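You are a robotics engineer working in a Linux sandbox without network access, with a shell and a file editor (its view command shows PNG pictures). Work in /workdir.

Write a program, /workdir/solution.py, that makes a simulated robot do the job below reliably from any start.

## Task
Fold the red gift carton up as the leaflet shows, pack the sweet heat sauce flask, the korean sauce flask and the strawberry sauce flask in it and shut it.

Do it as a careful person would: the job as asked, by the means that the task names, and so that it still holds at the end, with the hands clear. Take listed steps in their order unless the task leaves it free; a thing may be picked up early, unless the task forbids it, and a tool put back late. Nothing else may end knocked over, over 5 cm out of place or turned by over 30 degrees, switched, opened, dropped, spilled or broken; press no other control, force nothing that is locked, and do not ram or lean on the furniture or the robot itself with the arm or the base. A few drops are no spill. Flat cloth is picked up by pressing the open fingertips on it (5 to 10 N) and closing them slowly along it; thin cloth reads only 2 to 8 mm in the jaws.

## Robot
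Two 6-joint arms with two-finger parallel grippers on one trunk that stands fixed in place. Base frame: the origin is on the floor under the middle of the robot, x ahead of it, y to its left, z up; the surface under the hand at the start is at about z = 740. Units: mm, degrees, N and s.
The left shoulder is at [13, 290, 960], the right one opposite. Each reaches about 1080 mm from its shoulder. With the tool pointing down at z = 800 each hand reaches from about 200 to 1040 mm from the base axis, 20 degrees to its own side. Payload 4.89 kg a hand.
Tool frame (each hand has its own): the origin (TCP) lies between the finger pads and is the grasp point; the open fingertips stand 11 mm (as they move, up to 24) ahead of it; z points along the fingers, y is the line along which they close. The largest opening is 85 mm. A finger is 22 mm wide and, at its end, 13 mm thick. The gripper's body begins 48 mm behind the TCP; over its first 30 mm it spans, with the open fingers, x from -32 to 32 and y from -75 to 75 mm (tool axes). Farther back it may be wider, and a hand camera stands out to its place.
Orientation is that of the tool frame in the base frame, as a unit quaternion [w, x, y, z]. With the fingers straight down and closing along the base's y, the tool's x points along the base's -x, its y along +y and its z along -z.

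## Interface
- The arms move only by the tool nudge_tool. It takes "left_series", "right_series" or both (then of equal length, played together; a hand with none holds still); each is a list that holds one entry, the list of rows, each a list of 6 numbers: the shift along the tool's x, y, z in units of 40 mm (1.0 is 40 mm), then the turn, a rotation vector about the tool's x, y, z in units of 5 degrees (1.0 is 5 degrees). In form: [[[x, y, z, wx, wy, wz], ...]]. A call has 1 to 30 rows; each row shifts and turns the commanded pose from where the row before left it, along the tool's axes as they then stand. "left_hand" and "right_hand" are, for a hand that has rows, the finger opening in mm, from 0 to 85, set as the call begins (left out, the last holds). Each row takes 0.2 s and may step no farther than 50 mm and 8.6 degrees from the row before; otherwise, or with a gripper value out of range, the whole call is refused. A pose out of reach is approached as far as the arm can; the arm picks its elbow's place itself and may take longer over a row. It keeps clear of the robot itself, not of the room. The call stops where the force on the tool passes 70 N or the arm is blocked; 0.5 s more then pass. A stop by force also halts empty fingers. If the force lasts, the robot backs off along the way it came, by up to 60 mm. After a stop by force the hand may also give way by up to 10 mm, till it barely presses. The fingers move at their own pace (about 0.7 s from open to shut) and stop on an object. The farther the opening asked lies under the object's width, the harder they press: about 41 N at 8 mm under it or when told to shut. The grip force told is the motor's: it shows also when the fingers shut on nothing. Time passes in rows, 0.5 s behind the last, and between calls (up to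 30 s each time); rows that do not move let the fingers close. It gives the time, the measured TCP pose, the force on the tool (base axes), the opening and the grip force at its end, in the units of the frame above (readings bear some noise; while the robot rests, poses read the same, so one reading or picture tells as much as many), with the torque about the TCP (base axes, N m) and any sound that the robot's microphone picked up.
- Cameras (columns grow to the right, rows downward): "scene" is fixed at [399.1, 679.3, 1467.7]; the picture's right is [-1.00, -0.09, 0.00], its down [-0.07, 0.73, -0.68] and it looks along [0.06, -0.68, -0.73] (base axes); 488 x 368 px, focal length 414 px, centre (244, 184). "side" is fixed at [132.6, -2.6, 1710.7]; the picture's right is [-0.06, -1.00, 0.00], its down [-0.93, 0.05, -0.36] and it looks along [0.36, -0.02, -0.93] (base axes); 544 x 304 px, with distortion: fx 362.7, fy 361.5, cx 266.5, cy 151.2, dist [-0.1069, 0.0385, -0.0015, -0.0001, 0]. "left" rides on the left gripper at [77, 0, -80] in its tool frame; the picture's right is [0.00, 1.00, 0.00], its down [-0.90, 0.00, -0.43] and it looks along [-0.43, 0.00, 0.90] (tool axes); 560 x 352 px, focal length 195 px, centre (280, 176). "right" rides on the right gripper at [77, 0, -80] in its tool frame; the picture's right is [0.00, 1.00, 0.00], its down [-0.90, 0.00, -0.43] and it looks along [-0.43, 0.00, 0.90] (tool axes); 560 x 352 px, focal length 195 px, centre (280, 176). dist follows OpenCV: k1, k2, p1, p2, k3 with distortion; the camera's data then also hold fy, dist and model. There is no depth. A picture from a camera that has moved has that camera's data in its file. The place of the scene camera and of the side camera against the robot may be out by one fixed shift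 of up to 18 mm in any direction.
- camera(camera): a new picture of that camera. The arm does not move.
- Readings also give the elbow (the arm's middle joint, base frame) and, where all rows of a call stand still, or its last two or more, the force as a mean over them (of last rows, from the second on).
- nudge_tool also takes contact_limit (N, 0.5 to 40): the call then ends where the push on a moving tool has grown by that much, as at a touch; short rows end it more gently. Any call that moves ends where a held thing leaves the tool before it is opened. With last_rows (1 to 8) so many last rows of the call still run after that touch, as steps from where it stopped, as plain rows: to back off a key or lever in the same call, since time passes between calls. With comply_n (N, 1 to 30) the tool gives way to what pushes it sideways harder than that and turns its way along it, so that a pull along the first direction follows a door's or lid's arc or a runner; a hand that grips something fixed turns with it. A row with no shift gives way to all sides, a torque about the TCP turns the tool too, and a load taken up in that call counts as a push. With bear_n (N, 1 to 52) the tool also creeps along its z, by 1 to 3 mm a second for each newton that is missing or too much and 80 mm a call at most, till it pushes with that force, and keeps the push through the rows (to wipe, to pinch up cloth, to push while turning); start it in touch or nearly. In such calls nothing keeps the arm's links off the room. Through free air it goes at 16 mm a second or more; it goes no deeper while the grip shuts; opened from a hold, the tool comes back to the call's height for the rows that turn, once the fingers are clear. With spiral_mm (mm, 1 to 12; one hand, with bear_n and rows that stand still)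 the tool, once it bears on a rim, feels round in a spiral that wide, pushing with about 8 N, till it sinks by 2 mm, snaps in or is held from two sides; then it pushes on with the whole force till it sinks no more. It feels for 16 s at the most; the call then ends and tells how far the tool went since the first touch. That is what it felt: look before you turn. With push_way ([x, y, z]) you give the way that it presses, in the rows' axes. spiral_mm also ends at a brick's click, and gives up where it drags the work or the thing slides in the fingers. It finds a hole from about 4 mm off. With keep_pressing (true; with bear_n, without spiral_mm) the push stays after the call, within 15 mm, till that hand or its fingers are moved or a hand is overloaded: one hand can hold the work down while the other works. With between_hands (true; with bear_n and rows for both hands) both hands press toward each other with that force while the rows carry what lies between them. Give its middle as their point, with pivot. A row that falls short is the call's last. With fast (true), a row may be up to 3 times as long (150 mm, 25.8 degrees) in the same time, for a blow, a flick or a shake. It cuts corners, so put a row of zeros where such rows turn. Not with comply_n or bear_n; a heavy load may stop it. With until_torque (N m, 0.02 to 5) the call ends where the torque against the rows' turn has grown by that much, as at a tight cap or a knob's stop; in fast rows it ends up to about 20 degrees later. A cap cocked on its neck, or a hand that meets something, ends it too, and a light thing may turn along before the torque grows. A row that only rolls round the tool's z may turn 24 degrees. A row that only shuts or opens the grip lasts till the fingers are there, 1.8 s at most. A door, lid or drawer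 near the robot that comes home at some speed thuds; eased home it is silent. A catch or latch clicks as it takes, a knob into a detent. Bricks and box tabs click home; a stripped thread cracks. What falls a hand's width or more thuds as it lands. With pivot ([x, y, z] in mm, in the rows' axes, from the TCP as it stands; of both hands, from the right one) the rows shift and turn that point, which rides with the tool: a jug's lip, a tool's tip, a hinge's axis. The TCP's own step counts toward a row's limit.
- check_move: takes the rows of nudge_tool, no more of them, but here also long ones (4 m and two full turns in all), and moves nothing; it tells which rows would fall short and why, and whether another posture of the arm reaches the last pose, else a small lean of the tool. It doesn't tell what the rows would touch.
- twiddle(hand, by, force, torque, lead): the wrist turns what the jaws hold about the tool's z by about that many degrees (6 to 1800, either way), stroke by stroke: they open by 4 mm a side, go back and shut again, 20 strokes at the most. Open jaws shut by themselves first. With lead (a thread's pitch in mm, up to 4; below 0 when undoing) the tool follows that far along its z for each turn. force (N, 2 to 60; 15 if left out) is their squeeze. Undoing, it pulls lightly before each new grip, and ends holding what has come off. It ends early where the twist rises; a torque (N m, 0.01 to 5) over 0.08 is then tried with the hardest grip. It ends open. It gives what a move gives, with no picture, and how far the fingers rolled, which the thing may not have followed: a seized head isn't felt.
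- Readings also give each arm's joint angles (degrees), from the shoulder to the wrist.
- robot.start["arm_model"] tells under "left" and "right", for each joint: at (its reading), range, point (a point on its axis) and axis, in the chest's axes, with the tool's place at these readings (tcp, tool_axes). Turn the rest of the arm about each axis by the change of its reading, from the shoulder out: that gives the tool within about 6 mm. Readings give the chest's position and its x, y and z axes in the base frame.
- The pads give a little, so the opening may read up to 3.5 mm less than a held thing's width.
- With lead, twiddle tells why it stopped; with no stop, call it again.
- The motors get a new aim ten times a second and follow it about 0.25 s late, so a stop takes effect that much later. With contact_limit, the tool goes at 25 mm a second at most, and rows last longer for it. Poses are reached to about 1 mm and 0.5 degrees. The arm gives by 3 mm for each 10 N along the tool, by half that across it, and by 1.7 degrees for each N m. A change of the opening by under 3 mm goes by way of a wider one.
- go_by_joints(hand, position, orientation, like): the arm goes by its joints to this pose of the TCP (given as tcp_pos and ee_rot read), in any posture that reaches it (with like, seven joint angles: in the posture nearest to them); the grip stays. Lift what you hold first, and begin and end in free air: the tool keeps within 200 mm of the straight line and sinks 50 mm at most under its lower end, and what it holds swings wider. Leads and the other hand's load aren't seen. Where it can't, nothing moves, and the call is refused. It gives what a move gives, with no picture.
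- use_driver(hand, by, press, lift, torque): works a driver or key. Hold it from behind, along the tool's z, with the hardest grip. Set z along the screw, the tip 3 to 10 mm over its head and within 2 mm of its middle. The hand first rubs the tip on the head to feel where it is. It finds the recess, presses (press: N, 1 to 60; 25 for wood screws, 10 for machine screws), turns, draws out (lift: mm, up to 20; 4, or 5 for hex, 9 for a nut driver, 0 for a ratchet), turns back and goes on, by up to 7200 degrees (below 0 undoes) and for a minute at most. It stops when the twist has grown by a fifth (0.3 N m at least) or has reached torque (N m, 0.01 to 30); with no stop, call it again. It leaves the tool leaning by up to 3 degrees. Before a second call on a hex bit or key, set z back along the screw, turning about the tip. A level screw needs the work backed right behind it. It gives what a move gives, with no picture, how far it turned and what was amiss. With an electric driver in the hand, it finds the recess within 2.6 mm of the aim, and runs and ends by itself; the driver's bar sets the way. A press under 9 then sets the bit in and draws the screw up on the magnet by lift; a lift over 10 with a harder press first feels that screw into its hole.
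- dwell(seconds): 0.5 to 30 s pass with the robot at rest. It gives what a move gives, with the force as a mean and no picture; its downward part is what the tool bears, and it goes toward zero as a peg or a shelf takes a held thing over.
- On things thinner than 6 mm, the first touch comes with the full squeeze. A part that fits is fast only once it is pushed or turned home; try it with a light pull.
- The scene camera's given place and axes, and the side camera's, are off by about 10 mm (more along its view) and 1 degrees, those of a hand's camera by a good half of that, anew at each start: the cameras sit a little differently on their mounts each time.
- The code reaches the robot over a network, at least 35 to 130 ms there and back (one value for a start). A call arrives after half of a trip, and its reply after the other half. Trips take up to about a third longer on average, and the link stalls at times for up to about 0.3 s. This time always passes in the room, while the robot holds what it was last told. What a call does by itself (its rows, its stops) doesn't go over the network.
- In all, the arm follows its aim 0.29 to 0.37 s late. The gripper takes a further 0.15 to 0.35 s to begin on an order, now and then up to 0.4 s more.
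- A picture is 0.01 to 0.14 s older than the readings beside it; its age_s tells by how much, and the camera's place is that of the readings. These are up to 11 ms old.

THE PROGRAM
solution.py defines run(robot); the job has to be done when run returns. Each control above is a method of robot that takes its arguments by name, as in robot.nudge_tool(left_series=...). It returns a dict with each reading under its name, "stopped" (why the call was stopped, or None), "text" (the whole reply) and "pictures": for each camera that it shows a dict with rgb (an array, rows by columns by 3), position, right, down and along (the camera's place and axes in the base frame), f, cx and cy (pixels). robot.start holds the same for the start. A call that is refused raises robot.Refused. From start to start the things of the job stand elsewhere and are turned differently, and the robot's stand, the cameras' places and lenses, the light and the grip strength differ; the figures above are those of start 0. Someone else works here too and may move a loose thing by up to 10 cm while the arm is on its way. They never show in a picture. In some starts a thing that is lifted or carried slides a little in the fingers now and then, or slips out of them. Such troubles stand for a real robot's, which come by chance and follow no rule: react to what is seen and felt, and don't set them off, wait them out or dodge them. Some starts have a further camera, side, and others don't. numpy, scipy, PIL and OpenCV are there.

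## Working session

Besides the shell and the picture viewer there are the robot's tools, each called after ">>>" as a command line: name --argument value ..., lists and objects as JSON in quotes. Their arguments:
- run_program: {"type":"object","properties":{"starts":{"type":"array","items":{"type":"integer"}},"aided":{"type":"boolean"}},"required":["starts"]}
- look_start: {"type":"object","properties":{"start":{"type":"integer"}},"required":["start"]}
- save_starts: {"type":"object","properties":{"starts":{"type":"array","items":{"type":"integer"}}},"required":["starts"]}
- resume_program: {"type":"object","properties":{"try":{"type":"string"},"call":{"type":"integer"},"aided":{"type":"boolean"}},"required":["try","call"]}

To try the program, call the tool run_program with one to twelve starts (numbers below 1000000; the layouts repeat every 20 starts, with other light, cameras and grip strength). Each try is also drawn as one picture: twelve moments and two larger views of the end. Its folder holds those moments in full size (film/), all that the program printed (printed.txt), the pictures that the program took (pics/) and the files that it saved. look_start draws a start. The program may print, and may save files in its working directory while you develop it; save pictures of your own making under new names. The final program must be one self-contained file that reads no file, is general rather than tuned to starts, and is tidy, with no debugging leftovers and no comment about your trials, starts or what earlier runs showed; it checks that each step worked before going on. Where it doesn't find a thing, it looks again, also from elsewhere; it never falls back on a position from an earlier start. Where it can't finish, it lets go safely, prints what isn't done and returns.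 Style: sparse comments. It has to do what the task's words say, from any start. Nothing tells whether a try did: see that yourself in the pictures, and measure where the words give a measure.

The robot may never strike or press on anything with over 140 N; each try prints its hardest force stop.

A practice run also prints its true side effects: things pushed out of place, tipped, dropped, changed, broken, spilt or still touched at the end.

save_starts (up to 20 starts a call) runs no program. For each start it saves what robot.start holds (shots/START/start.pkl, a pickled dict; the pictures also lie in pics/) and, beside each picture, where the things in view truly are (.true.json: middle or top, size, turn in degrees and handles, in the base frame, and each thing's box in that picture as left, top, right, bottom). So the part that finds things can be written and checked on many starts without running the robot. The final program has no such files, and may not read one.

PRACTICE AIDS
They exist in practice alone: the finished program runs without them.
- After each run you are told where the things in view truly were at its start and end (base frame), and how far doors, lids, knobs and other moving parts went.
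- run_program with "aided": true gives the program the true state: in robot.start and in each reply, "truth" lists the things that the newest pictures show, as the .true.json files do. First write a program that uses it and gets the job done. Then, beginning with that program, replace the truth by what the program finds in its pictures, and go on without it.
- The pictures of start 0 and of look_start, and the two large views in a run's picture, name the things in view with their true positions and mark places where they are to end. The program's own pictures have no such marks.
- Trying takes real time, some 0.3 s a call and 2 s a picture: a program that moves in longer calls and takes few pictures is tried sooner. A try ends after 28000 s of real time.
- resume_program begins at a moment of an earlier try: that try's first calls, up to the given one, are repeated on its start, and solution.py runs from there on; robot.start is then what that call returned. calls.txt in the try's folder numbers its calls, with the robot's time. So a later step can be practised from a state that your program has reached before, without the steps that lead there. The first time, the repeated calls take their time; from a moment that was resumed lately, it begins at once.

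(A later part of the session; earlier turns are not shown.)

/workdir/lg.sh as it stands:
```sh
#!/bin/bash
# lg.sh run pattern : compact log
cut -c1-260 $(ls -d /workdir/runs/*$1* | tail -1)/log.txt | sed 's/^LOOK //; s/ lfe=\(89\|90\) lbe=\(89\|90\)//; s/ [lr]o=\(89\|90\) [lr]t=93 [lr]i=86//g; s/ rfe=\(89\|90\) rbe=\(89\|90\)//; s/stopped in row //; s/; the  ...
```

>>> run_program --starts '[314,315,318,319,324,332,305,316]' --aided true

```text
start 314: the program ran to its end; ended at 765 s after 431 calls; force stops 0; side effects: none; picture: runs/050_start314/film.png
truly, at the start (base frame, mm): red gift carton middle [530.0, 227.0, 741.0], turned 15.0 degrees; sweet heat sauce flask middle [432.0, -52.0, 752.0], turned -113.0 degrees; red gift carton inside top [529.0, 231.0, 743.0], turned 15.0 degrees; korean sauce flask middle [505.0, -88.0, 752.0], turned -120.0 degrees; strawberry sauce flask middle [579.0, -124.0, 752.0], turned -114.0 degrees; red gift carton right back ear middle [607.0, 336.0, 741.0], turned to 0.0 degrees (shut 90.0, open 0.0); red gift carton right lid wing middle [580.0, 418.0, 741.0], turned to 0.0 degrees (shut 90.0, open 0.0); red gift carton right wall top middle [683.0, 268.0, 741.0], turned to -0.0 degrees (shut 90.0, open 0.0); red gift carton right outer wall middle [645.0, 258.0, 741.0], turned to 0.0 degrees (shut 90.0, open 0.0); red gift carton right inner wall middle [719.0, 278.0, 741.0], turned to -0.0 degrees (shut 90.0, open 0.0); red gift carton back wall middle [508.0, 311.0, 741.0], turned to -0.0 degrees (shut 90.0, open 0.0); cream flask tray middle [507.0, -85.0, 747.0], turned -116.0 degrees; red gift carton lid middle [485.0, 393.0, 741.0], turned to -0.0 degrees (shut 90.0, open 0.0);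 gift carton leaflet middle [785.0, -70.0, 873.0], turned -90.0 degrees; red gift carton right front ear middle [651.0, 171.0, 741.0], turned to -0.0 degrees (shut 90.0, open 0.0); red gift carton tuck flap middle [464.0, 472.0, 741.0], turned to -0.0 degrees (shut 90.0, open 0.0)
truly, at the end (base frame, mm): red gift carton middle [536.0, 239.0, 741.0], turned -87.0 degrees; sweet heat sauce flask middle [531.0, 234.0, 751.0], turned -89.0 degrees; red gift carton inside top [540.0, 239.0, 743.0], turned -87.0 degrees; korean sauce flask middle [528.0, 235.0, 768.0], turned -90.0 degrees; strawberry sauce flask middle [531.0, 241.0, 785.0], turned -88.0 degrees; red gift carton left wall top middle [533.0, 319.0, 813.0], turned to 88.1 degrees (shut 90.0, open 0.0); red gift carton right wall top middle [540.0, 159.0, 813.0], turned to 89.1 degrees (shut 90.0, open 0.0); cream flask tray middle [503.0, -85.0, 747.0], turned -116.0 degrees; red gift carton left outer wall middle [532.0, 322.0, 777.0], turned to 89.6 degrees (shut 90.0, open 0.0); red gift carton left front ear middle [500.0, 317.0, 778.0], turned to 89.4 degrees (shut 90.0, open 0.0); red gift carton right outer wall middle [540.0, 155.0, 777.0], turned to 89.6 degrees (shut 90.0, open 0.0); red gift carton right front ear middle [507.0, 157.0, 778.0], turned to 89.4 degrees (shut 90.0, open 0.0); red gift carton left inner wall middle [533.0, 315.0, 778.0], turned to 91.3 degrees (shut 90.0, open 0.0); red gift carton left lid wing middle [535.0, 309.0, 784.0], turned to 94.6 degrees (shut 90.0, open 0.0); red gift carton right inner wall middle [540.0, 163.0, 778.0], turned to 90.4 degrees (shut 90.0, open 0.0); red gift carton right lid wing middle [542.0, 168.0, 784.0], turned to 92.9 degrees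 (shut 90.0, open 0.0)
truly, parts that move: red gift carton right back ear turns from 90 (shut) to 0 (open) degrees: 0 at the start, -78.7 to 147.4 on the way, 89.5 at the end; red gift carton right lid wing turns from 90 (shut) to 0 (open) degrees: 0 at the start, 0 to 163.6 on the way, 92.9 at the end; red gift carton right wall top turns from 90 (shut) to 0 (open) degrees: -0 at the start, -0 to 94.8 on the way, 89.1 at the end; red gift carton right outer wall turns from 90 (shut) to 0 (open) degrees: 0 at the start, -9.2 to 93.4 on the way, 89.6 at the end; red gift carton right inner wall turns from 90 (shut) to 0 (open) degrees: -0 at the start, -0.1 to 134.7 on the way, 90.4 at the end; red gift carton back wall turns from 90 (shut) to 0 (open) degrees: -0 at the start, -0.1 to 166 on the way, 83.9 at the end; red gift carton lid turns from 90 (shut) to 0 (open) degrees: -0 at the start, -85.1 to 91.6 on the way, 91.5 at the end; red gift carton right front ear turns from 90 (shut) to 0 (open) degrees: -0 at the start, -78.8 to 147.6 on the way, 89.4 at the end
The carton is folded, packed and shut.

start 315: the program ran to its end; ended at 738 s after 412 calls; force stops 0; side effects: none; picture: runs/050_start315/film.png
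truly, at the start (base frame, mm): red gift carton middle [432.0, 209.0, 741.0], turned -79.0 degrees; sweet heat sauce flask middle [573.0, -113.0, 752.0], turned 175.0 degrees; red gift carton inside top [436.0, 210.0, 743.0], turned -79.0 degrees; korean sauce flask middle [561.0, -194.0, 752.0], turned 168.0 degrees; strawberry sauce flask middle [549.0, -275.0, 752.0], turned 174.0 degrees; red gift carton lid middle [602.0, 241.0, 741.0], turned to -0.0 degrees (shut 90.0, open 0.0); red gift carton left lid wing middle [583.0, 337.0, 741.0], turned to 0.0 degrees (shut 90.0, open 0.0); red gift carton tuck flap middle [682.0, 257.0, 741.0], turned to -0.0 degrees (shut 90.0, open 0.0); red gift carton back wall middle [518.0, 225.0, 741.0], turned to -0.0 degrees (shut 90.0, open 0.0); red gift carton left back ear middle [497.0, 326.0, 741.0], turned to 0.0 degrees (shut 90.0, open 0.0); red gift carton right lid wing middle [619.0, 145.0, 741.0], turned to 0.0 degrees (shut 90.0, open 0.0); gift carton leaflet middle [785.0, -220.0, 873.0], turned -90.0 degrees; red gift carton right back ear middle [536.0, 124.0, 741.0], turned to 0.0 degrees (shut 90.0, open 0.0); red gift carton left outer wall middle [410.0, 326.0, 741.0], turned to 0.0 degrees (shut 90.0, open 0.0); red gift carton left wall top middle [403.0, 364.0, 741.0], turned to -0.0 degrees (shut 90.0, open 0.0); red gift carton right outer wall middle [455.0, 92.0, 741.0], turned to 0.0 degrees (shut 90.0, open 0.0)
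truly, at the end (base frame, mm): red gift carton middle [535.0, 236.0, 741.0], turned -86.0 degrees; sweet heat sauce flask middle [532.0, 230.0, 751.0], turned -87.0 degrees; red gift carton inside top [539.0, 236.0, 743.0], turned -86.0 degrees; korean sauce flask middle [528.0, 233.0, 768.0], turned -85.0 degrees; strawberry sauce flask middle [532.0, 231.0, 785.0], turned -86.0 degrees; red gift carton left wall top middle [530.0, 316.0, 812.0], turned to 90.7 degrees (shut 90.0, open 0.0); red gift carton right wall top middle [540.0, 156.0, 812.0], turned to 92.2 degrees (shut 90.0, open 0.0); red gift carton left outer wall middle [530.0, 319.0, 777.0], turned to 89.6 degrees (shut 90.0, open 0.0); red gift carton left front ear middle [498.0, 314.0, 778.0], turned to 89.4 degrees (shut 90.0, open 0.0); red gift carton right outer wall middle [541.0, 152.0, 777.0], turned to 89.6 degrees (shut 90.0, open 0.0); red gift carton right front ear middle [508.0, 154.0, 778.0], turned to 89.4 degrees (shut 90.0, open 0.0); red gift carton left inner wall middle [530.0, 312.0, 778.0], turned to 88.7 degrees (shut 90.0, open 0.0); red gift carton left lid wing middle [533.0, 305.0, 784.0], turned to 95.9 degrees (shut 90.0, open 0.0); red gift carton right inner wall middle [540.0, 160.0, 778.0], turned to 87.2 degrees (shut 90.0, open 0.0); red gift carton right lid wing middle [542.0, 166.0, 784.0], turned to 94.5 degrees (shut 90.0, open 0.0); red gift carton left back ear middle [558.0, 318.0, 775.0], turned to 89.5 degrees (shut 90.0, open 0.0)
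truly, parts that move: red gift carton lid turns from 90 (shut) to 0 (open) degrees: -0 at the start, -87.7 to 91.6 on the way, 91.5 at the end; red gift carton left lid wing turns from 90 (shut) to 0 (open) degrees: 0 at the start, 0 to 169 on the way, 95.9 at the end; red gift carton tuck flap turns from 90 (shut) to 0 (open) degrees: -0 at the start, -16.3 to 113.5 on the way, 88 at the end; red gift carton back wall turns from 90 (shut) to 0 (open) degrees: -0 at the start, -0.1 to 166.1 on the way, 84.7 at the end; red gift carton left back ear turns from 90 (shut) to 0 (open) degrees: 0 at the start, -78.8 to 148.5 on the way, 89.5 at the end; red gift carton right lid wing turns from 90 (shut) to 0 (open) degrees: 0 at the start, 0 to 166.5 on the way, 94.5 at the end; red gift carton right back ear turns from 90 (shut) to 0 (open) degrees: 0 at the start, -78.8 to 146.8 on the way, 89.5 at the end; red gift carton left outer wall turns from 90 (shut) to 0 (open) degrees: 0 at the start, -0.2 to 90.4 on the way, 89.6 at the end
The carton is folded, packed and shut.

start 318: the program ran to its end; ended at 709 s after 414 calls; force stops 0; side effects: none; picture: runs/050_start318/film.png
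truly, at the start (base frame, mm): red gift carton middle [575.0, 229.0, 741.0], turned -63.0 degrees; sweet heat sauce flask middle [484.0, -228.0, 752.0], turned -56.0 degrees; red gift carton inside top [579.0, 231.0, 743.0], turned -63.0 degrees; korean sauce flask middle [554.0, -185.0, 752.0], turned -63.0 degrees; strawberry sauce flask middle [624.0, -142.0, 752.0], turned -57.0 degrees; red gift carton left outer wall middle [521.0, 335.0, 741.0], turned to 0.0 degrees (shut 90.0, open 0.0); red gift carton left back ear middle [605.0, 359.0, 741.0], turned to 0.0 degrees (shut 90.0, open 0.0); red gift carton back wall middle [653.0, 269.0, 741.0], turned to -0.0 degrees (shut 90.0, open 0.0); red gift carton left front ear middle [452.0, 282.0, 741.0], turned to -0.0 degrees (shut 90.0, open 0.0); red gift carton front wall middle [498.0, 190.0, 741.0], turned to -0.0 degrees (shut 90.0, open 0.0); red gift carton left wall top middle [503.0, 370.0, 741.0], turned to -0.0 degrees (shut 90.0, open 0.0); cream flask tray middle [552.0, -183.0, 747.0], turned -59.0 degrees; red gift carton left inner wall middle [486.0, 403.0, 741.0], turned to -0.0 degrees (shut 90.0, open 0.0); red gift carton right outer wall middle [629.0, 123.0, 741.0], turned to 0.0 degrees (shut 90.0, open 0.0); red gift carton left lid wing middle [683.0, 394.0, 741.0], turned to 0.0 degrees (shut 90.0, open 0.0); red gift carton right back ear middle [698.0, 176.0, 741.0], turned to 0.0 degrees (shut 90.0, open 0.0)
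truly, at the end (base frame, mm): red gift carton middle [530.0, 235.0, 741.0], turned -87.0 degrees; sweet heat sauce flask middle [525.0, 232.0, 751.0], turned -88.0 degrees; red gift carton inside top [534.0, 235.0, 743.0], turned -87.0 degrees; korean sauce flask middle [523.0, 230.0, 768.0], turned -87.0 degrees; strawberry sauce flask middle [526.0, 230.0, 785.0], turned -86.0 degrees; red gift carton left wall top middle [525.0, 315.0, 813.0], turned to 89.9 degrees (shut 90.0, open 0.0); red gift carton right wall top middle [535.0, 155.0, 812.0], turned to 90.6 degrees (shut 90.0, open 0.0); red gift carton left outer wall middle [525.0, 318.0, 777.0], turned to 89.6 degrees (shut 90.0, open 0.0); red gift carton right outer wall middle [535.0, 152.0, 777.0], turned to 89.6 degrees (shut 90.0, open 0.0); red gift carton left front ear middle [493.0, 313.0, 777.0], turned to 89.4 degrees (shut 90.0, open 0.0); red gift carton right front ear middle [503.0, 153.0, 777.0], turned to 89.4 degrees (shut 90.0, open 0.0); red gift carton left inner wall middle [525.0, 311.0, 778.0], turned to 89.5 degrees (shut 90.0, open 0.0); red gift carton right inner wall middle [534.0, 159.0, 778.0], turned to 88.8 degrees (shut 90.0, open 0.0); red gift carton left lid wing middle [528.0, 305.0, 784.0], turned to 94.4 degrees (shut 90.0, open 0.0); red gift carton right lid wing middle [536.0, 165.0, 784.0], turned to 94.4 degrees (shut 90.0, open 0.0); red gift carton left back ear middle [553.0, 317.0, 775.0], turned to 89.5 degrees (shut 90.0, open 0.0)
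truly, parts that move: red gift carton left outer wall turns from 90 (shut) to 0 (open) degrees: 0 at the start, -0.2 to 90.4 on the way, 89.6 at the end; red gift carton left back ear turns from 90 (shut) to 0 (open) degrees: 0 at the start, -78.8 to 147.1 on the way, 89.5 at the end; red gift carton back wall turns from 90 (shut) to 0 (open) degrees: -0 at the start, -0.1 to 166 on the way, 83.9 at the end; red gift carton left front ear turns from 90 (shut) to 0 (open) degrees: -0 at the start, -78.8 to 146.3 on the way, 89.4 at the end; red gift carton front wall turns from 90 (shut) to 0 (open) degrees: -0 at the start, -0 to 165.9 on the way, 84.9 at the end; red gift carton left wall top turns from 90 (shut) to 0 (open) degrees: -0 at the start, -0 to 93.3 on the way, 89.9 at the end; red gift carton left inner wall turns from 90 (shut) to 0 (open) degrees: -0 at the start, -0.1 to 136.4 on the way, 89.5 at the end; red gift carton right outer wall turns from 90 (shut) to 0 (open) degrees: 0 at the start, -3.5 to 93.5 on the way, 89.6 at the end
The carton is folded, packed and shut.

start 319: the program ran to its end; ended at 538 s after 337 calls; force stops 1, the hardest at 70 N; side effects: none; picture: runs/050_start319/film.png
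truly, at the start (base frame, mm): red gift carton middle [464.0, 153.0, 741.0], turned -31.0 degrees; sweet heat sauce flask middle [646.0, -111.0, 752.0], turned 97.0 degrees; red gift carton inside top [466.0, 157.0, 743.0], turned -31.0 degrees; korean sauce flask middle [565.0, -116.0, 752.0], turned 90.0 degrees; strawberry sauce flask middle [483.0, -122.0, 752.0], turned 96.0 degrees; cream flask tray middle [565.0, -119.0, 747.0], turned 94.0 degrees; red gift carton right front ear middle [508.0, 28.0, 741.0], turned to -0.0 degrees (shut 90.0, open 0.0); red gift carton back wall middle [508.0, 228.0, 741.0], turned to -0.0 degrees (shut 90.0, open 0.0); red gift carton right back ear middle [596.0, 175.0, 741.0], turned to 0.0 degrees (shut 90.0, open 0.0); gift carton leaflet middle [824.0, -151.0, 873.0], turned -92.0 degrees; red gift carton right outer wall middle [566.0, 93.0, 741.0], turned to 0.0 degrees (shut 90.0, open 0.0); red gift carton lid middle [551.0, 302.0, 741.0], turned to -0.0 degrees (shut 90.0, open 0.0); red gift carton right lid wing middle [635.0, 251.0, 741.0], turned to 0.0 degrees (shut 90.0, open 0.0); red gift carton right wall top middle [599.0, 73.0, 741.0], turned to -0.0 degrees (shut 90.0, open 0.0); red gift carton right inner wall middle [632.0, 54.0, 741.0], turned to -0.0 degrees (shut 90.0, open 0.0); red gift carton left back ear middle [419.0, 279.0, 741.0], turned to 0.0 degrees (shut 90.0, open 0.0)
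truly, at the end (base frame, mm): red gift carton middle [523.0, 234.0, 741.0], turned -88.0 degrees; sweet heat sauce flask middle [646.0, -111.0, 752.0], turned 97.0 degrees; red gift carton inside top [527.0, 234.0, 743.0], turned -88.0 degrees; korean sauce flask middle [565.0, -116.0, 752.0], turned 90.0 degrees; strawberry sauce flask middle [483.0, -122.0, 752.0], turned 96.0 degrees; gift carton leaflet middle [824.0, -151.0, 873.0], turned -92.0 degrees; cream flask tray middle [565.0, -119.0, 747.0], turned 94.0 degrees; red gift carton right lid wing middle [623.0, 139.0, 844.0], turned to 0.1 degrees (shut 90.0, open 0.0); red gift carton left lid wing middle [616.0, 335.0, 844.0], turned to 0.1 degrees (shut 90.0, open 0.0); red gift carton left wall top middle [521.0, 314.0, 812.0], turned to 92.1 degrees (shut 90.0, open 0.0); red gift carton left front ear middle [490.0, 313.0, 777.0], turned to 89.4 degrees (shut 90.0, open 0.0); red gift carton left outer wall middle [520.0, 317.0, 777.0], turned to 89.6 degrees (shut 90.0, open 0.0); red gift carton left inner wall middle [521.0, 310.0, 778.0], turned to 87.3 degrees (shut 90.0, open 0.0); red gift carton right wall top middle [526.0, 153.0, 812.0], turned to 91.4 degrees (shut 90.0, open 0.0); red gift carton left back ear middle [553.0, 315.0, 778.0], turned to 89.4 degrees (shut 90.0, open 0.0); red gift carton right back ear middle [558.0, 155.0, 778.0], turned to 89.4 degrees (shut 90.0, open 0.0)
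truly, parts that move: red gift carton right front ear turns from 90 (shut) to 0 (open) degrees: -0 at the start, -78.8 to 147.9 on the way, 89.4 at the end; red gift carton back wall turns from 90 (shut) to 0 (open) degrees: -0 at the start, -0.1 to 166.7 on the way, 84.2 at the end; red gift carton right back ear turns from 90 (shut) to 0 (open) degrees: 0 at the start, -78.8 to 146 on the way, 89.4 at the end; red gift carton right outer wall turns from 90 (shut) to 0 (open) degrees: 0 at the start, -7.2 to 92.7 on the way, 89.6 at the end; red gift carton lid turns from 90 (shut) to 0 (open) degrees: -0 at the start, -87.6 to 5.8 on the way, -44.3 at the end; red gift carton right lid wing turns from 90 (shut) to 0 (open) degrees: 0 at the start, 0 to 0.2 on the way, 0.1 at the end; red gift carton right wall top turns from 90 (shut) to 0 (open) degrees: -0 at the start, -0 to 92.5 on the way, 91.4 at the end; red gift carton right inner wall turns from 90 (shut) to 0 (open) degrees: -0 at the start, -0.1 to 135.9 on the way, 88 at the end
Stopped: the sweet heat flask cannot be picked up. Not done: pack the sweet heat flask, pack the korean flask, pack the strawberry flask, fold the wings, fold the tuck flap, shut the lid.

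start 324: the program ran to its end; ended at 754 s after 428 calls; force stops 0; side effects: none; picture: runs/050_start324/film.png
truly, at the start (base frame, mm): red gift carton middle [505.0, 191.0, 741.0], turned -86.0 degrees; sweet heat sauce flask middle [334.0, -119.0, 752.0], turned -178.0 degrees; red gift carton inside top [509.0, 191.0, 743.0], turned -86.0 degrees; korean sauce flask middle [332.0, -201.0, 752.0], turned 175.0 degrees; strawberry sauce flask middle [330.0, -283.0, 752.0], turned -179.0 degrees; gift carton leaflet middle [692.0, -199.0, 873.0], turned -81.0 degrees; red gift carton back wall middle [592.0, 197.0, 741.0], turned to -0.0 degrees (shut 90.0, open 0.0); red gift carton left back ear middle [583.0, 300.0, 741.0], turned to 0.0 degrees (shut 90.0, open 0.0); red gift carton lid middle [677.0, 203.0, 741.0], turned to -0.0 degrees (shut 90.0, open 0.0); red gift carton left lid wing middle [669.0, 301.0, 741.0], turned to 0.0 degrees (shut 90.0, open 0.0); red gift carton left outer wall middle [497.0, 310.0, 741.0], turned to 0.0 degrees (shut 90.0, open 0.0); red gift carton right back ear middle [598.0, 95.0, 741.0], turned to 0.0 degrees (shut 90.0, open 0.0); red gift carton right lid wing middle [683.0, 105.0, 741.0], turned to 0.0 degrees (shut 90.0, open 0.0); red gift carton left wall top middle [494.0, 349.0, 741.0], turned to -0.0 degrees (shut 90.0, open 0.0); red gift carton right outer wall middle [513.0, 72.0, 741.0], turned to 0.0 degrees (shut 90.0, open 0.0); red gift carton tuck flap middle [758.0, 209.0, 741.0], turned to -0.0 degrees (shut 90.0, open 0.0)
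truly, at the end (base frame, mm): red gift carton middle [535.0, 235.0, 741.0], turned -86.0 degrees; sweet heat sauce flask middle [533.0, 231.0, 751.0], turned -83.0 degrees; red gift carton inside top [539.0, 235.0, 743.0], turned -86.0 degrees; korean sauce flask middle [536.0, 229.0, 768.0], turned -83.0 degrees; strawberry sauce flask middle [536.0, 227.0, 785.0], turned -84.0 degrees; red gift carton right wall top middle [540.0, 155.0, 812.0], turned to 91.8 degrees (shut 90.0, open 0.0); red gift carton left wall top middle [530.0, 315.0, 812.0], turned to 92.1 degrees (shut 90.0, open 0.0); red gift carton right outer wall middle [540.0, 152.0, 777.0], turned to 89.6 degrees (shut 90.0, open 0.0); red gift carton left outer wall middle [530.0, 319.0, 777.0], turned to 89.6 degrees (shut 90.0, open 0.0); red gift carton right front ear middle [509.0, 153.0, 777.0], turned to 89.4 degrees (shut 90.0, open 0.0); red gift carton left front ear middle [499.0, 313.0, 777.0], turned to 89.4 degrees (shut 90.0, open 0.0); red gift carton right lid wing middle [548.0, 165.0, 785.0], turned to 93.6 degrees (shut 90.0, open 0.0); red gift carton left inner wall middle [531.0, 311.0, 778.0], turned to 87.3 degrees (shut 90.0, open 0.0); red gift carton left lid wing middle [539.0, 305.0, 785.0], turned to 94.9 degrees (shut 90.0, open 0.0); red gift carton left back ear middle [561.0, 317.0, 777.0], turned to 89.4 degrees (shut 90.0, open 0.0); red gift carton lid middle [542.0, 236.0, 811.0], turned to 95.6 degrees (shut 90.0, open 0.0)
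truly, parts that move: red gift carton back wall turns from 90 (shut) to 0 (open) degrees: -0 at the start, -0.1 to 165.8 on the way, 84.8 at the end; red gift carton left back ear turns from 90 (shut) to 0 (open) degrees: 0 at the start, -78.7 to 146.9 on the way, 89.4 at the end; red gift carton lid turns from 90 (shut) to 0 (open) degrees: -0 at the start, -86.7 to 96.5 on the way, 95.6 at the end; red gift carton left lid wing turns from 90 (shut) to 0 (open) degrees: 0 at the start, 0 to 167.2 on the way, 94.9 at the end; red gift carton left outer wall turns from 90 (shut) to 0 (open) degrees: 0 at the start, -0.2 to 90.4 on the way, 89.6 at the end; red gift carton right back ear turns from 90 (shut) to 0 (open) degrees: 0 at the start, -78.7 to 144.3 on the way, 89.4 at the end; red gift carton right lid wing turns from 90 (shut) to 0 (open) degrees: 0 at the start, 0 to 164.9 on the way, 93.6 at the end; red gift carton left wall top turns from 90 (shut) to 0 (open) degrees: -0 at the start, -0 to 93.9 on the way, 92.1 at the end
The carton is folded, packed and shut.

start 332: the program ran to its end; ended at 713 s after 423 calls; force stops 0; side effects: none; picture: runs/050_start332/film.png
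truly, at the start (base frame, mm): red gift carton middle [439.0, 84.0, 741.0], turned -8.0 degrees; sweet heat sauce flask middle [411.0, -204.0, 752.0], turned -175.0 degrees; red gift carton inside top [440.0, 88.0, 743.0], turned -8.0 degrees; korean sauce flask middle [413.0, -286.0, 752.0], turned 178.0 degrees; strawberry sauce flask middle [416.0, -368.0, 752.0], turned -176.0 degrees; red gift carton right outer wall middle [557.0, 67.0, 741.0], turned to 0.0 degrees (shut 90.0, open 0.0); red gift carton right wall top middle [595.0, 62.0, 741.0], turned to -0.0 degrees (shut 90.0, open 0.0); red gift carton right back ear middle [553.0, 154.0, 741.0], turned to 0.0 degrees (shut 90.0, open 0.0); red gift carton right inner wall middle [633.0, 57.0, 741.0], turned to -0.0 degrees (shut 90.0, open 0.0); red gift carton right front ear middle [529.0, -15.0, 741.0], turned to -0.0 degrees (shut 90.0, open 0.0); red gift carton back wall middle [451.0, 170.0, 741.0], turned to -0.0 degrees (shut 90.0, open 0.0); red gift carton right lid wing middle [560.0, 240.0, 741.0], turned to 0.0 degrees (shut 90.0, open 0.0); red gift carton front wall middle [427.0, -2.0, 741.0], turned to -0.0 degrees (shut 90.0, open 0.0); red gift carton lid middle [463.0, 255.0, 741.0], turned to -0.0 degrees (shut 90.0, open 0.0); gift carton leaflet middle [726.0, -213.0, 873.0], turned -89.0 degrees; red gift carton left back ear middle [349.0, 183.0, 741.0], turned to 0.0 degrees (shut 90.0, open 0.0)
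truly, at the end (base frame, mm): red gift carton middle [532.0, 233.0, 741.0], turned -86.0 degrees; sweet heat sauce flask middle [528.0, 235.0, 751.0], turned -87.0 degrees; red gift carton inside top [536.0, 233.0, 743.0], turned -86.0 degrees; korean sauce flask middle [523.0, 231.0, 768.0], turned -87.0 degrees; strawberry sauce flask middle [527.0, 232.0, 785.0], turned -86.0 degrees; red gift carton left wall top middle [527.0, 313.0, 812.0], turned to 90.8 degrees (shut 90.0, open 0.0); red gift carton right wall top middle [538.0, 153.0, 812.0], turned to 91.7 degrees (shut 90.0, open 0.0); red gift carton left outer wall middle [527.0, 316.0, 777.0], turned to 89.6 degrees (shut 90.0, open 0.0); red gift carton right outer wall middle [538.0, 150.0, 777.0], turned to 89.6 degrees (shut 90.0, open 0.0); red gift carton left front ear middle [495.0, 311.0, 778.0], turned to 89.4 degrees (shut 90.0, open 0.0); red gift carton right front ear middle [506.0, 151.0, 778.0], turned to 89.4 degrees (shut 90.0, open 0.0); red gift carton left inner wall middle [527.0, 309.0, 778.0], turned to 88.6 degrees (shut 90.0, open 0.0); red gift carton left lid wing middle [530.0, 303.0, 784.0], turned to 94.6 degrees (shut 90.0, open 0.0); red gift carton right inner wall middle [538.0, 157.0, 778.0], turned to 87.7 degrees (shut 90.0, open 0.0); red gift carton right lid wing middle [539.0, 163.0, 784.0], turned to 94.4 degrees (shut 90.0, open 0.0); red gift carton left back ear middle [555.0, 315.0, 775.0], turned to 89.5 degrees (shut 90.0, open 0.0)
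truly, parts that move: red gift carton right outer wall turns from 90 (shut) to 0 (open) degrees: 0 at the start, -4.1 to 94.1 on the way, 89.6 at the end; red gift carton right wall top turns from 90 (shut) to 0 (open) degrees: -0 at the start, -0 to 94.6 on the way, 91.7 at the end; red gift carton right back ear turns from 90 (shut) to 0 (open) degrees: 0 at the start, -78.8 to 147.7 on the way, 89.5 at the end; red gift carton right inner wall turns from 90 (shut) to 0 (open) degrees: -0 at the start, -0.1 to 133.3 on the way, 87.7 at the end; red gift carton right front ear turns from 90 (shut) to 0 (open) degrees: -0 at the start, -78.8 to 141.3 on the way, 89.4 at the end; red gift carton back wall turns from 90 (shut) to 0 (open) degrees: -0 at the start, -0.1 to 165.9 on the way, 84.5 at the end; red gift carton right lid wing turns from 90 (shut) to 0 (open) degrees: 0 at the start, 0 to 166.4 on the way, 94.4 at the end; red gift carton front wall turns from 90 (shut) to 0 (open) degrees: -0 at the start, -0 to 166.1 on the way, 84.1 at the end
The carton is folded, packed and shut.

start 305: the program ran to its end; ended at 725 s after 441 calls; force stops 0; side effects: none; picture: runs/050_start305/film.png
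truly, at the start (base frame, mm): red gift carton middle [364.0, 150.0, 741.0], turned -72.0 degrees; sweet heat sauce flask middle [462.0, -314.0, 752.0], turned 17.0 degrees; red gift carton inside top [368.0, 151.0, 743.0], turned -72.0 degrees; korean sauce flask middle [442.0, -234.0, 752.0], turned 10.0 degrees; strawberry sauce flask middle [422.0, -155.0, 752.0], turned 16.0 degrees; red gift carton tuck flap middle [606.0, 229.0, 741.0], turned to -0.0 degrees (shut 90.0, open 0.0); red gift carton lid middle [528.0, 203.0, 741.0], turned to -0.0 degrees (shut 90.0, open 0.0); red gift carton right lid wing middle [558.0, 110.0, 741.0], turned to 0.0 degrees (shut 90.0, open 0.0); red gift carton left lid wing middle [497.0, 296.0, 741.0], turned to 0.0 degrees (shut 90.0, open 0.0); red gift carton back wall middle [447.0, 177.0, 741.0], turned to -0.0 degrees (shut 90.0, open 0.0); red gift carton right back ear middle [477.0, 79.0, 741.0], turned to 0.0 degrees (shut 90.0, open 0.0); red gift carton left back ear middle [414.0, 274.0, 741.0], turned to 0.0 degrees (shut 90.0, open 0.0); red gift carton right outer wall middle [401.0, 37.0, 741.0], turned to 0.0 degrees (shut 90.0, open 0.0); red gift carton right wall top middle [413.0, 0.0, 741.0], turned to -0.0 degrees (shut 90.0, open 0.0); gift carton leaflet middle [760.0, -134.0, 873.0], turned -84.0 degrees; red gift carton left outer wall middle [327.0, 263.0, 741.0], turned to 0.0 degrees (shut 90.0, open 0.0)
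truly, at the end (base frame, mm): red gift carton middle [528.0, 238.0, 741.0], turned -88.0 degrees; sweet heat sauce flask middle [520.0, 236.0, 751.0], turned 91.0 degrees; red gift carton inside top [532.0, 238.0, 743.0], turned -88.0 degrees; korean sauce flask middle [522.0, 240.0, 768.0], turned 92.0 degrees; strawberry sauce flask middle [526.0, 236.0, 785.0], turned 92.0 degrees; red gift carton left wall top middle [525.0, 318.0, 813.0], turned to 89.4 degrees (shut 90.0, open 0.0); red gift carton right wall top middle [531.0, 158.0, 812.0], turned to 90.7 degrees (shut 90.0, open 0.0); red gift carton left outer wall middle [525.0, 321.0, 777.0], turned to 89.6 degrees (shut 90.0, open 0.0); red gift carton right outer wall middle [531.0, 154.0, 777.0], turned to 89.6 degrees (shut 90.0, open 0.0); red gift carton left front ear middle [493.0, 317.0, 778.0], turned to 89.4 degrees (shut 90.0, open 0.0); red gift carton right front ear middle [499.0, 157.0, 778.0], turned to 89.4 degrees (shut 90.0, open 0.0); red gift carton left inner wall middle [526.0, 314.0, 778.0], turned to 90.0 degrees (shut 90.0, open 0.0); red gift carton left lid wing middle [528.0, 308.0, 784.0], turned to 94.2 degrees (shut 90.0, open 0.0); red gift carton right inner wall middle [531.0, 161.0, 778.0], turned to 88.8 degrees (shut 90.0, open 0.0); red gift carton right lid wing middle [533.0, 168.0, 784.0], turned to 95.5 degrees (shut 90.0, open 0.0); red gift carton left back ear middle [553.0, 319.0, 775.0], turned to 89.5 degrees (shut 90.0, open 0.0)
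truly, parts that move: red gift carton tuck flap turns from 90 (shut) to 0 (open) degrees: -0 at the start, -16.7 to 113.1 on the way, 88 at the end; red gift carton lid turns from 90 (shut) to 0 (open) degrees: -0 at the start, -86.9 to 91.6 on the way, 91.5 at the end; red gift carton right lid wing turns from 90 (shut) to 0 (open) degrees: 0 at the start, 0 to 168.3 on the way, 95.5 at the end; red gift carton left lid wing turns from 90 (shut) to 0 (open) degrees: 0 at the start, 0 to 166.2 on the way, 94.2 at the end; red gift carton back wall turns from 90 (shut) to 0 (open) degrees: -0 at the start, -0.1 to 166.1 on the way, 84.6 at the end; red gift carton right back ear turns from 90 (shut) to 0 (open) degrees: 0 at the start, -78.8 to 145.8 on the way, 89.5 at the end; red gift carton left back ear turns from 90 (shut) to 0 (open) degrees: 0 at the start, -78.8 to 146.4 on the way, 89.5 at the end; red gift carton right outer wall turns from 90 (shut) to 0 (open) degrees: 0 at the start, -5.3 to 93.6 on the way, 89.6 at the end
The carton is folded, packed and shut.

start 316: the program ran to its end; ended at 738 s after 449 calls; force stops 0; side effects: none; picture: runs/050_start316/film.png
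truly, at the start (base frame, mm): red gift carton middle [417.0, 197.0, 741.0], turned -96.0 degrees; sweet heat sauce flask middle [518.0, -120.0, 752.0], turned 124.0 degrees; red gift carton inside top [421.0, 196.0, 743.0], turned -96.0 degrees; korean sauce flask middle [448.0, -162.0, 752.0], turned 117.0 degrees; strawberry sauce flask middle [377.0, -205.0, 752.0], turned 123.0 degrees; red gift carton left lid wing middle [598.0, 277.0, 741.0], turned to 0.0 degrees (shut 90.0, open 0.0); gift carton leaflet middle [727.0, -109.0, 873.0], turned -92.0 degrees; red gift carton left back ear middle [513.0, 290.0, 741.0], turned to 0.0 degrees (shut 90.0, open 0.0); red gift carton lid middle [589.0, 179.0, 741.0], turned to -0.0 degrees (shut 90.0, open 0.0); red gift carton back wall middle [504.0, 188.0, 741.0], turned to -0.0 degrees (shut 90.0, open 0.0); red gift carton tuck flap middle [670.0, 171.0, 741.0], turned to -0.0 degrees (shut 90.0, open 0.0); red gift carton left outer wall middle [429.0, 315.0, 741.0], turned to 0.0 degrees (shut 90.0, open 0.0); red gift carton left wall top middle [433.0, 354.0, 741.0], turned to -0.0 degrees (shut 90.0, open 0.0); red gift carton right lid wing middle [578.0, 82.0, 741.0], turned to 0.0 degrees (shut 90.0, open 0.0); red gift carton left inner wall middle [437.0, 392.0, 741.0], turned to -0.0 degrees (shut 90.0, open 0.0); red gift carton right back ear middle [492.0, 86.0, 741.0], turned to 0.0 degrees (shut 90.0, open 0.0)
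truly, at the end (base frame, mm): red gift carton middle [540.0, 258.0, 741.0], turned -101.0 degrees; sweet heat sauce flask middle [533.0, 259.0, 751.0], turned 80.0 degrees; red gift carton inside top [544.0, 257.0, 743.0], turned -101.0 degrees; korean sauce flask middle [531.0, 254.0, 768.0], turned 82.0 degrees; strawberry sauce flask middle [535.0, 256.0, 785.0], turned 81.0 degrees; red gift carton right lid wing middle [523.0, 191.0, 825.0], turned to 95.7 degrees (shut 90.0, open 0.0); red gift carton left lid wing middle [550.0, 328.0, 825.0], turned to 93.4 degrees (shut 90.0, open 0.0); red gift carton right wall top middle [524.0, 179.0, 812.0], turned to 91.1 degrees (shut 90.0, open 0.0); red gift carton left wall top middle [556.0, 337.0, 812.0], turned to 90.7 degrees (shut 90.0, open 0.0); red gift carton tuck flap middle [486.0, 269.0, 866.0], turned to 62.4 degrees (shut 90.0, open 0.0); red gift carton lid middle [552.0, 256.0, 845.0], turned to 48.5 degrees (shut 90.0, open 0.0); red gift carton right outer wall middle [523.0, 176.0, 777.0], turned to 89.6 degrees (shut 90.0, open 0.0); red gift carton left outer wall middle [557.0, 340.0, 777.0], turned to 89.6 degrees (shut 90.0, open 0.0); red gift carton right inner wall middle [525.0, 183.0, 778.0], turned to 88.3 degrees (shut 90.0, open 0.0); red gift carton right front ear middle [496.0, 185.0, 775.0], turned to 89.5 degrees (shut 90.0, open 0.0); red gift carton left front ear middle [528.0, 342.0, 775.0], turned to 89.5 degrees (shut 90.0, open 0.0)
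truly, parts that move: red gift carton left lid wing turns from 90 (shut) to 0 (open) degrees: 0 at the start, 0 to 165.5 on the way, 93.4 at the end; red gift carton left back ear turns from 90 (shut) to 0 (open) degrees: 0 at the start, -78.8 to 148.9 on the way, 89.5 at the end; red gift carton lid turns from 90 (shut) to 0 (open) degrees: -0 at the start, -85.9 to 85.9 on the way, 48.5 at the end; red gift carton back wall turns from 90 (shut) to 0 (open) degrees: -0 at the start, -0 to 166.1 on the way, 90.8 at the end; red gift carton tuck flap turns from 90 (shut) to 0 (open) degrees: -0 at the start, -16.6 to 114.7 on the way, 62.4 at the end; red gift carton left outer wall turns from 90 (shut) to 0 (open) degrees: 0 at the start, -0.3 to 90.4 on the way, 89.6 at the end; red gift carton left wall top turns from 90 (shut) to 0 (open) degrees: -0 at the start, -0 to 92.7 on the way, 90.7 at the end; red gift carton right lid wing turns from 90 (shut) to 0 (open) degrees: 0 at the start, 0 to 169.5 on the way, 95.7 at the end
Stopped: the lid does not stay shut. Not done: shut the lid.
```

```bash
cd /workdir; ./lg.sh 050_start319 | awk '/seek/{f=1} f' | cut -c1-170 | head -70; ./lg.sh 050_start319 | grep -n -B3 -A3 "70 N" | cut -c1-200
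```

```text
 seek:1081 travel r [359. -50.8 189.2] F [0.2 -0.3 0.3] g 85.1
FLASK sweet heat seek:1082 (array([646.7, -114.1]), 97) ([646.0, -111.0, 752.0], 97.0, 0)
 pick:1092 travel r [352.6 109.4 70.8] F [0.5 -0.2 0.1] g 70.2
FLASK sweet heat pick:1093 None ([646.0, -111.0, 752.0], 97.0, 0)
 pick:1092 travel r [348. 112. 106.1] F [-0.4 -0.5 0.7] g 70.2
FLASK sweet heat pick:1093 None ([646.0, -111.0, 752.0], 97.0, 0)
 seek:1081 travel r [436.2 27.4 189. ] F [-0.6 0.3 -0.1] g 85.2
FLASK sweet heat seek:1082 (array([646.3, -113.4]), 97) ([646.0, -111.0, 752.0], 97.0, 0)
 pick:1092 travel r [348.8 109.8 69.7] F [0.5 -0. -0.3] g 70.6
FLASK sweet heat pick:1093 None ([646.0, -111.0, 752.0], 97.0, 0)
 pick:1092 travel r [349.2 111.2 104.5] F [-0.5 0.2 0.1] g 70.6
FLASK sweet heat pick:1093 None ([646.0, -111.0, 752.0], 97.0, 0)
 seek:1081 travel r [193.8 -4.6 189.8] F [0.2 -0.4 0.4] g 85.3
FLASK sweet heat seek:1082 (array([644.5, -115.1]), 98) ([646.0, -111.0, 752.0], 97.0, 0)
 pick:1092 travel r [352.8 106.7 70.1] F [0.8 -0. 1. ] g 70.3
FLASK sweet heat pick:1093 None ([646.0, -111.0, 752.0], 97.0, 0)
 pick:1092 travel r [351.8 109.1 105.8] F [-0.1 0. -0.3] g 70.3
FLASK sweet heat pick:1093 None ([646.0, -111.0, 752.0], 97.0, 0)
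 seek:1081 travel r [293.3 60.7 190.4] F [0.4 -0. 0.4] g 85.4
FLASK sweet heat seek:1082 (array([645.2, -114.5]), 97) ([646.0, -111.0, 752.0], 97.0, 0)
 pick:1092 travel r [351. 109.2 69.7] F [-0.2 -0.2 0. ] g 70.6
FLASK sweet heat pick:1093 None ([646.0, -111.0, 752.0], 97.0, 0)
 pick:1092 travel r [349.6 110.1 104.2] F [-0.7 -0.6 0. ] g 70.6
FLASK sweet heat pick:1093 None ([646.0, -111.0, 752.0], 97.0, 0)
 seek:1081 travel r [82.7 -21.1 191.3] F [-0.8 0.3 0.3] g 85.1
FLASK sweet heat seek:1082 None ([646.0, -111.0, 752.0], 97.0, 0)
 seek:1081 travel r [452.2 -56.6 188.5] F [0. 0.2 -0.4] g 85.1
FLASK sweet heat seek:1082 (array([646.3, -112.7]), 97) ([646.0, -111.0, 752.0], 97.0, 0)
 pick:1092 travel r [350.8 112.1 70. ] F [1.2 -0.1 -0.6] g 70.3
FLASK sweet heat pick:1093 None ([646.0, -111.0, 752.0], 97.0, 0)
 pick:1092 travel r [348. 111.2 106. ] F [0.7 -0. 0.8] g 70.3
FLASK sweet heat pick:1093 None ([646.0, -111.0, 752.0], 97.0, 0)
FAILED the sweet heat flask cannot be picked up
 let_go:1286 play l [-254.4 -46.8 308.1] F [-0.6 0.4 -0.4] g 61.9
 let_go:1286 play r [348. 109.5 238.9] F [0.1 0.3 -0.6] g 62.6
225- tuck:1008 go r [61.9 0.3 36.9] F [0.8 -0.2 1.9] g 48.8 other [-3.8 -5.1 34.7]
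226- tuck:1010 go r [68.6 -0.3 34. ] F [-1.2 1.1 -0.1] g 36.9 other [-4. -4.2 35.1]
227- tuck:1010 go r [72.9 0.5 33.4] F [-3.8 -1.5 -0.1] g 25.6 other [-2.9 -5.1 34.8]
228: STOP 2 (left hand): the force on the tool passed its limit at 70 N (the readings are from after the stop); the commanded
229- tuck:1010 go l [-29.6 2.3 2.8] F [-5. -4.1 27.5] g 0.0 other [2.6 1.7 -0.1]
230- tuck:1010 go l [-29.6 2.3 2.6] F [-5.3 -6. 38.6] g 0.0 other [3. 1.9 -0.1]
231- tuck:1010 go r [77.2 0.7 33.2] F [-2. 2.5 0.5] g 17.5 other [-5. -6. 37.4]
```

```bash
cd /workdir; ./lg.sh 050_start316 | awk '/raise_lid/{f=1} f' | cut -c1-200
```

```text
 raise_lid:1166 approach l [-84.1 150.9 187. ] F [-0.3 0. 0.3] g 70.7
 raise_lid:1166 approach r [82. -19.7 91.2] F [-0.7 -0.1 0. ] g 0.0
raise_lid:1166 p99 t569 0.85 [531.5 236.8 -89. ] moved 1 err [-0.8 0.5] 0.0 | fr=86 ba=84 li=-43 fl=4
 raise_lid:1167 hold_down r [81.6 -22.3 79.5] F [-0.1 0.1 -0.4] g 0.0
 raise_lid:1167 hold_down r [81.2 -21.4 76.5] F [0.7 -0.9 5.1] g 0.0
 raise_lid:1167 hold_down r [80.4 -21.5 76.1] F [2. -4.3 13.8] g 0.0
 raise_lid:1167 hold_down r [80.3 -21.4 76.1] F [1.9 -5.3 17.7] g 0.0
 raise_lid:1168 go l [-43. 154.4 153.8] F [-0.6 -0.5 0.8] g 70.7 other [1.1 -3.2 17.3]
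 raise_lid:1169 go l [-44.6 36.4 192.7] F [0.7 -0.3 0. ] g 70.7 other [1.7 -2.3 18.2]
 raise_lid:1170 go l [-47.3 59.7 191.2] F [0.1 0.7 -0.2] g 9.4 other [1.2 -2. 18.6]
 raise_lid:1171 go l [0.3 58.5 168.6] F [0.7 0.3 0.4] g 9.4 other [1. -2.4 16.7]
 raise_lid:1172 go l [0.5 59.3 166.1] F [-0.5 1.1 1.4] g 3.1 other [0.6 -2.5 17.7]
 lift:662 go r [80.9 -20. 86.2] F [-0.4 -0.8 0.5] g 0.0 other [-0.8 -0.4 3.3]
 raise_lid:1175 travel r [190.6 38.3 152.3] F [0.6 0.9 0.2] g 0.0 other [-0.7 0.2 4.5]
 raise_lid:1176 go l [-0.6 52.8 168.2] F [-0.7 -1.1 -1.2] g 2.7
 wing:1200 travel r [152.2 86.8 129. ] F [0.5 -0.7 0.6] g 0.0
 wing:1201 go r [24.1 33. 128.3] F [0.2 -1.2 -0.4] g 0.0
 wing:1203 go r [158.7 24.7 126.9] F [0.3 0.4 0.3] g 0.0
 wing:1204 travel r [123.4 -30.4 196.1] F [0.2 -0.8 -0.6] g 0.0
wing:1206 p101 t611 0.90 [530.6 238.4 -89.5] moved 3 err [-1.4 -0.3] -0.5 tilt1 | fr=86 ba=88 rw=92(96)
 wings:1214 go l [-249.8 56.8 184.2] F [-1.1 0.3 -0.5] g 40.1
 take_lid:1184 approach r [125.4 54.3 196.5] F [0.7 0.6 -0.1] g 76.3
take_lid:1184 p103 t618 0.72 [526.7 240. -92.2] moved 12 err [-2.8 -4.4] -3.2 | fr=89 ba=90 rw=93
 take_lid:1185 go r [-0.2 53.4 196.4] F [0.3 0.3 0.2] g 76.3
 take_lid:1186 go r [-0.5 54. 170.6] F [0.8 0.4 0.1] g 9.5
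 take_lid:1187 go r [-0.1 53.8 166.8] F [-0.4 -0.2 1.5] g 3.2
 wing:1200 travel l [-157. 84.2 129. ] F [0.8 0.1 -0.6] g 0.3
 wing:1201 go l [-23.5 32.2 128.5] F [-0.4 -0.9 -0.4] g 0.3 other [0.9 0.6 3.2]
 wing:1203 go l [-158.2 25.6 127.1] F [0.7 0. 0.1] g 0.3 other [1.9 0.1 3.2]
 wing:1204 travel l [-125.7 -29.4 195.9] F [0.1 0.4 -0.3] g 0.3 other [1. -0.1 2.9]
wing:1206 p105 t643 0.90 [528.2 239.6 -92.5] moved 2 err [-0.6 0.1] -0.5 | fr=84 ba=89 lw=82(94) rw=96
 hold_rim:1220 approach l [-88. -15.1 91.5] F [-0.2 -0.3 0.1] g 0.3 other [1.5 0.5 3.1]
hold_rim:1220 p107 t647 0.92 [527.7 239.6 -92.6] moved 1 err [-0.6 -0.3] -0.6 | fr=85 ba=88 lw=82(94) rw=96
 hold_rim:1221 hold_down l [-89. -15.8 73.3] F [0.2 -0.3 0. ] g 0.3 other [1.3 0.7 2.7]
 hold_rim:1221 hold_down l [-87.2 -15.2 70.9] F [-1.1 -1. 13.6] g 0.3
 hold_rim:1221 hold_down l [-86.8 -15.1 70.7] F [-1.5 -4.3 27.3] g 0.3
 flap:1229 go r [0.6 53.9 197.2] F [-0.3 0.3 -0.1] g 16.0 other [-1.8 -4.8 27.7]
 flap:1230 grip r [0.3 54.1 196.8] F [-0.3 0.3 0.2] g 3.3 other [-1.1 -4. 27.6]
 flap:1231 go r [0.7 77.1 163. ] F [3.3 -0.1 4.6] g 2.7 other [-1.1 -3. 27.7]
 flap:1232 go r [0.3 17. 178.7] F [2.5 0.8 1.5] g 3.1 other [-1.7 -1.7 26.8]
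 flap:1233 go r [0.1 -48.6 203.3] F [0.4 0.2 -0.6] g 29.9 other [-1.2 -1.6 25.8]
flap:1235 p109 t664 0.95 [526.2 238.3 -93.6] moved 4 err [0.8 -1.8] -1.6 | fr=86 ba=82 li=8 fl=58 lw=92 rw=93
 shut:1256 go r [189.9 -40.9 205.3] F [0.1 0.3 0.5] g 0.2 other [-1.3 -1.8 26.8]
 hold_rim:1220 approach r [89. -13.4 90.9] F [0.6 -0.6 -0.1] g 0.2 other [-2.1 -2.6 27.3]
hold_rim:1220 p111 t671 0.96 [528.1 238.7 -92.7] moved 4 err [0.3 -0.9] -0.7 | fr=86 ba=84 li=7 fl=58 lw=92 rw=94
 hold_rim:1221 hold_down r [88.9 -16.8 73.8] F [0.8 -0.5 -0.4] g 0.2 other [-0.4 -2.8 27.2]
 hold_rim:1221 hold_down r [87.6 -17.2 70.9] F [5. -3.8 11.2] g 0.2 other [-1.7 -1.3 26.1]
 hold_rim:1221 hold_down r [87.5 -17.1 70.7] F [7. -3.3 21.1] g 0.2 other [-2.1 -0.2 25.8]
 hold_rim:1221 hold_down r [87.4 -17.1 70.7] F [8.8 -6.6 25.8] g 0.2 other [-2.3 -0. 25.2]
 hold_rim:1225 shift r [87.5 -16.9 70.7] F [2.1 -4.4 23.5] g 0.2 other [-1.6 -0.5 25.9]
 lift:662 go l [-86. -17. 83.4] F [-0.1 0.7 -1.1] g 0.3 other [2. -4.7 23.3]
 shut:1259 approach l [-11.5 58.8 212. ] F [-0.4 0.3 -0.2] g 56.5 other [1.1 -3.2 22.8]
shut:1259 p113 t682 0.88 [529.9 239.2 -92.8] moved 2 err [-0.3 0.9] -0.8 | fr=85 ba=85 li=5 fl=55 lw=92 rw=94
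 STOP 11 (left hand): the held thing left the tool
 shut:1260 go r [87.5 -17.8 70.7] F [6.8 -4.9 17.1] g 0.2 other [-0.8 0.2 4.3]
 shut:1260 go r [87.5 -17.9 70.4] F [7.4 -3.8 22.5] g 0.2 other [-0.9 0.2 4.2]
 shut:1260 go r [87.2 -17.7 70.4] F [11.7 -6.5 25.4] g 0.2 other [-1.9 0.3 3.7]
 STOP 6 (left hand): the held thing left the tool
 shut:1260 go r [86.1 -17.2 71.1] F [2.6 -2.6 17.1] g 0.2 other [0.7 1.3 4.8]
 shut:1260 go r [86. -17.2 71. ] F [5.9 -3.1 21.4] g 0.2 other [1. 3.1 6. ]
 shut:1260 go r [85.8 -17.1 70.9] F [8.7 -6.3 25.5] g 0.2 other [0.6 3.8 6.2]
 STOP 4 (left hand): the held thing left the tool
 shut:1260 go r [84.7 -16.2 71.3] F [4. -3.6 17.4] g 0.2
 shut:1260 go r [84.5 -16.2 71.2] F [6.9 -3.7 21.9] g 0.2 other [-1.7 1. 2.3]
 shut:1260 go r [84.5 -16.2 71.2] F [8.3 -4.5 26. ] g 0.2
 STOP 5 (left hand): the held thing left the tool
 shut:1260 go r [84.2 -16.1 71.3] F [6.9 -4. 16.1] g 0.2
 shut:1260 go r [83.4 -15.8 71.3] F [9.5 -6.1 23.1] g 0.2
 shut:1260 go r [83.4 -15.8 71.3] F [8.4 -6.2 26.2] g 0.2
 shut:1260 go l [-9.7 -28.3 87.2] F [-3.1 1.1 3. ] g 56.1 other [8. -5.4 25.5]
 shut:1263 go l [-9.8 -25.5 79.5] F [-1.1 2.1 8.8] g 57.5 other [7.8 -5.2 26.2]
 shut:1264 go l [-8.9 -28.1 104.3] F [-0.5 -0.4 0.5] g 56.1 other [6.8 -2.8 26. ]
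 lift:662 go r [82.1 -15.8 82. ] F [-1.1 -0.2 0.7] g 0.2
 inspect:1270 travel l [-169. 0.9 85.8] F [-0.8 0.8 -0.4] g 0.0
 inspect:1270 travel r [170.3 -0.8 85.4] F [-0.1 -0.1 0. ] g 0.2
inspect:1272 p115 t724 0.88 [539.6 258.6 -101.6] moved 41 err [-0.5 -0.5] -0.6 | fr=88 ba=87 li=54 fl=56 lw=89(93) rw=89(96)
 inspect:1273 travel l [-236.5 -20.7 169.7] F [-0.1 0.2 -0.9] g 0.0
 inspect:1273 travel r [234.7 -17.8 169.5] F [0.2 -0.3 -0.7] g 0.2
FAILED the lid does not stay shut
 let_go:1286 play l [-235.5 -22.5 310. ] F [0.1 0. 1. ] g 62.4
 let_go:1286 play r [234.4 -18.5 310.8] F [0.6 -0.4 0.8] g 62.9
```

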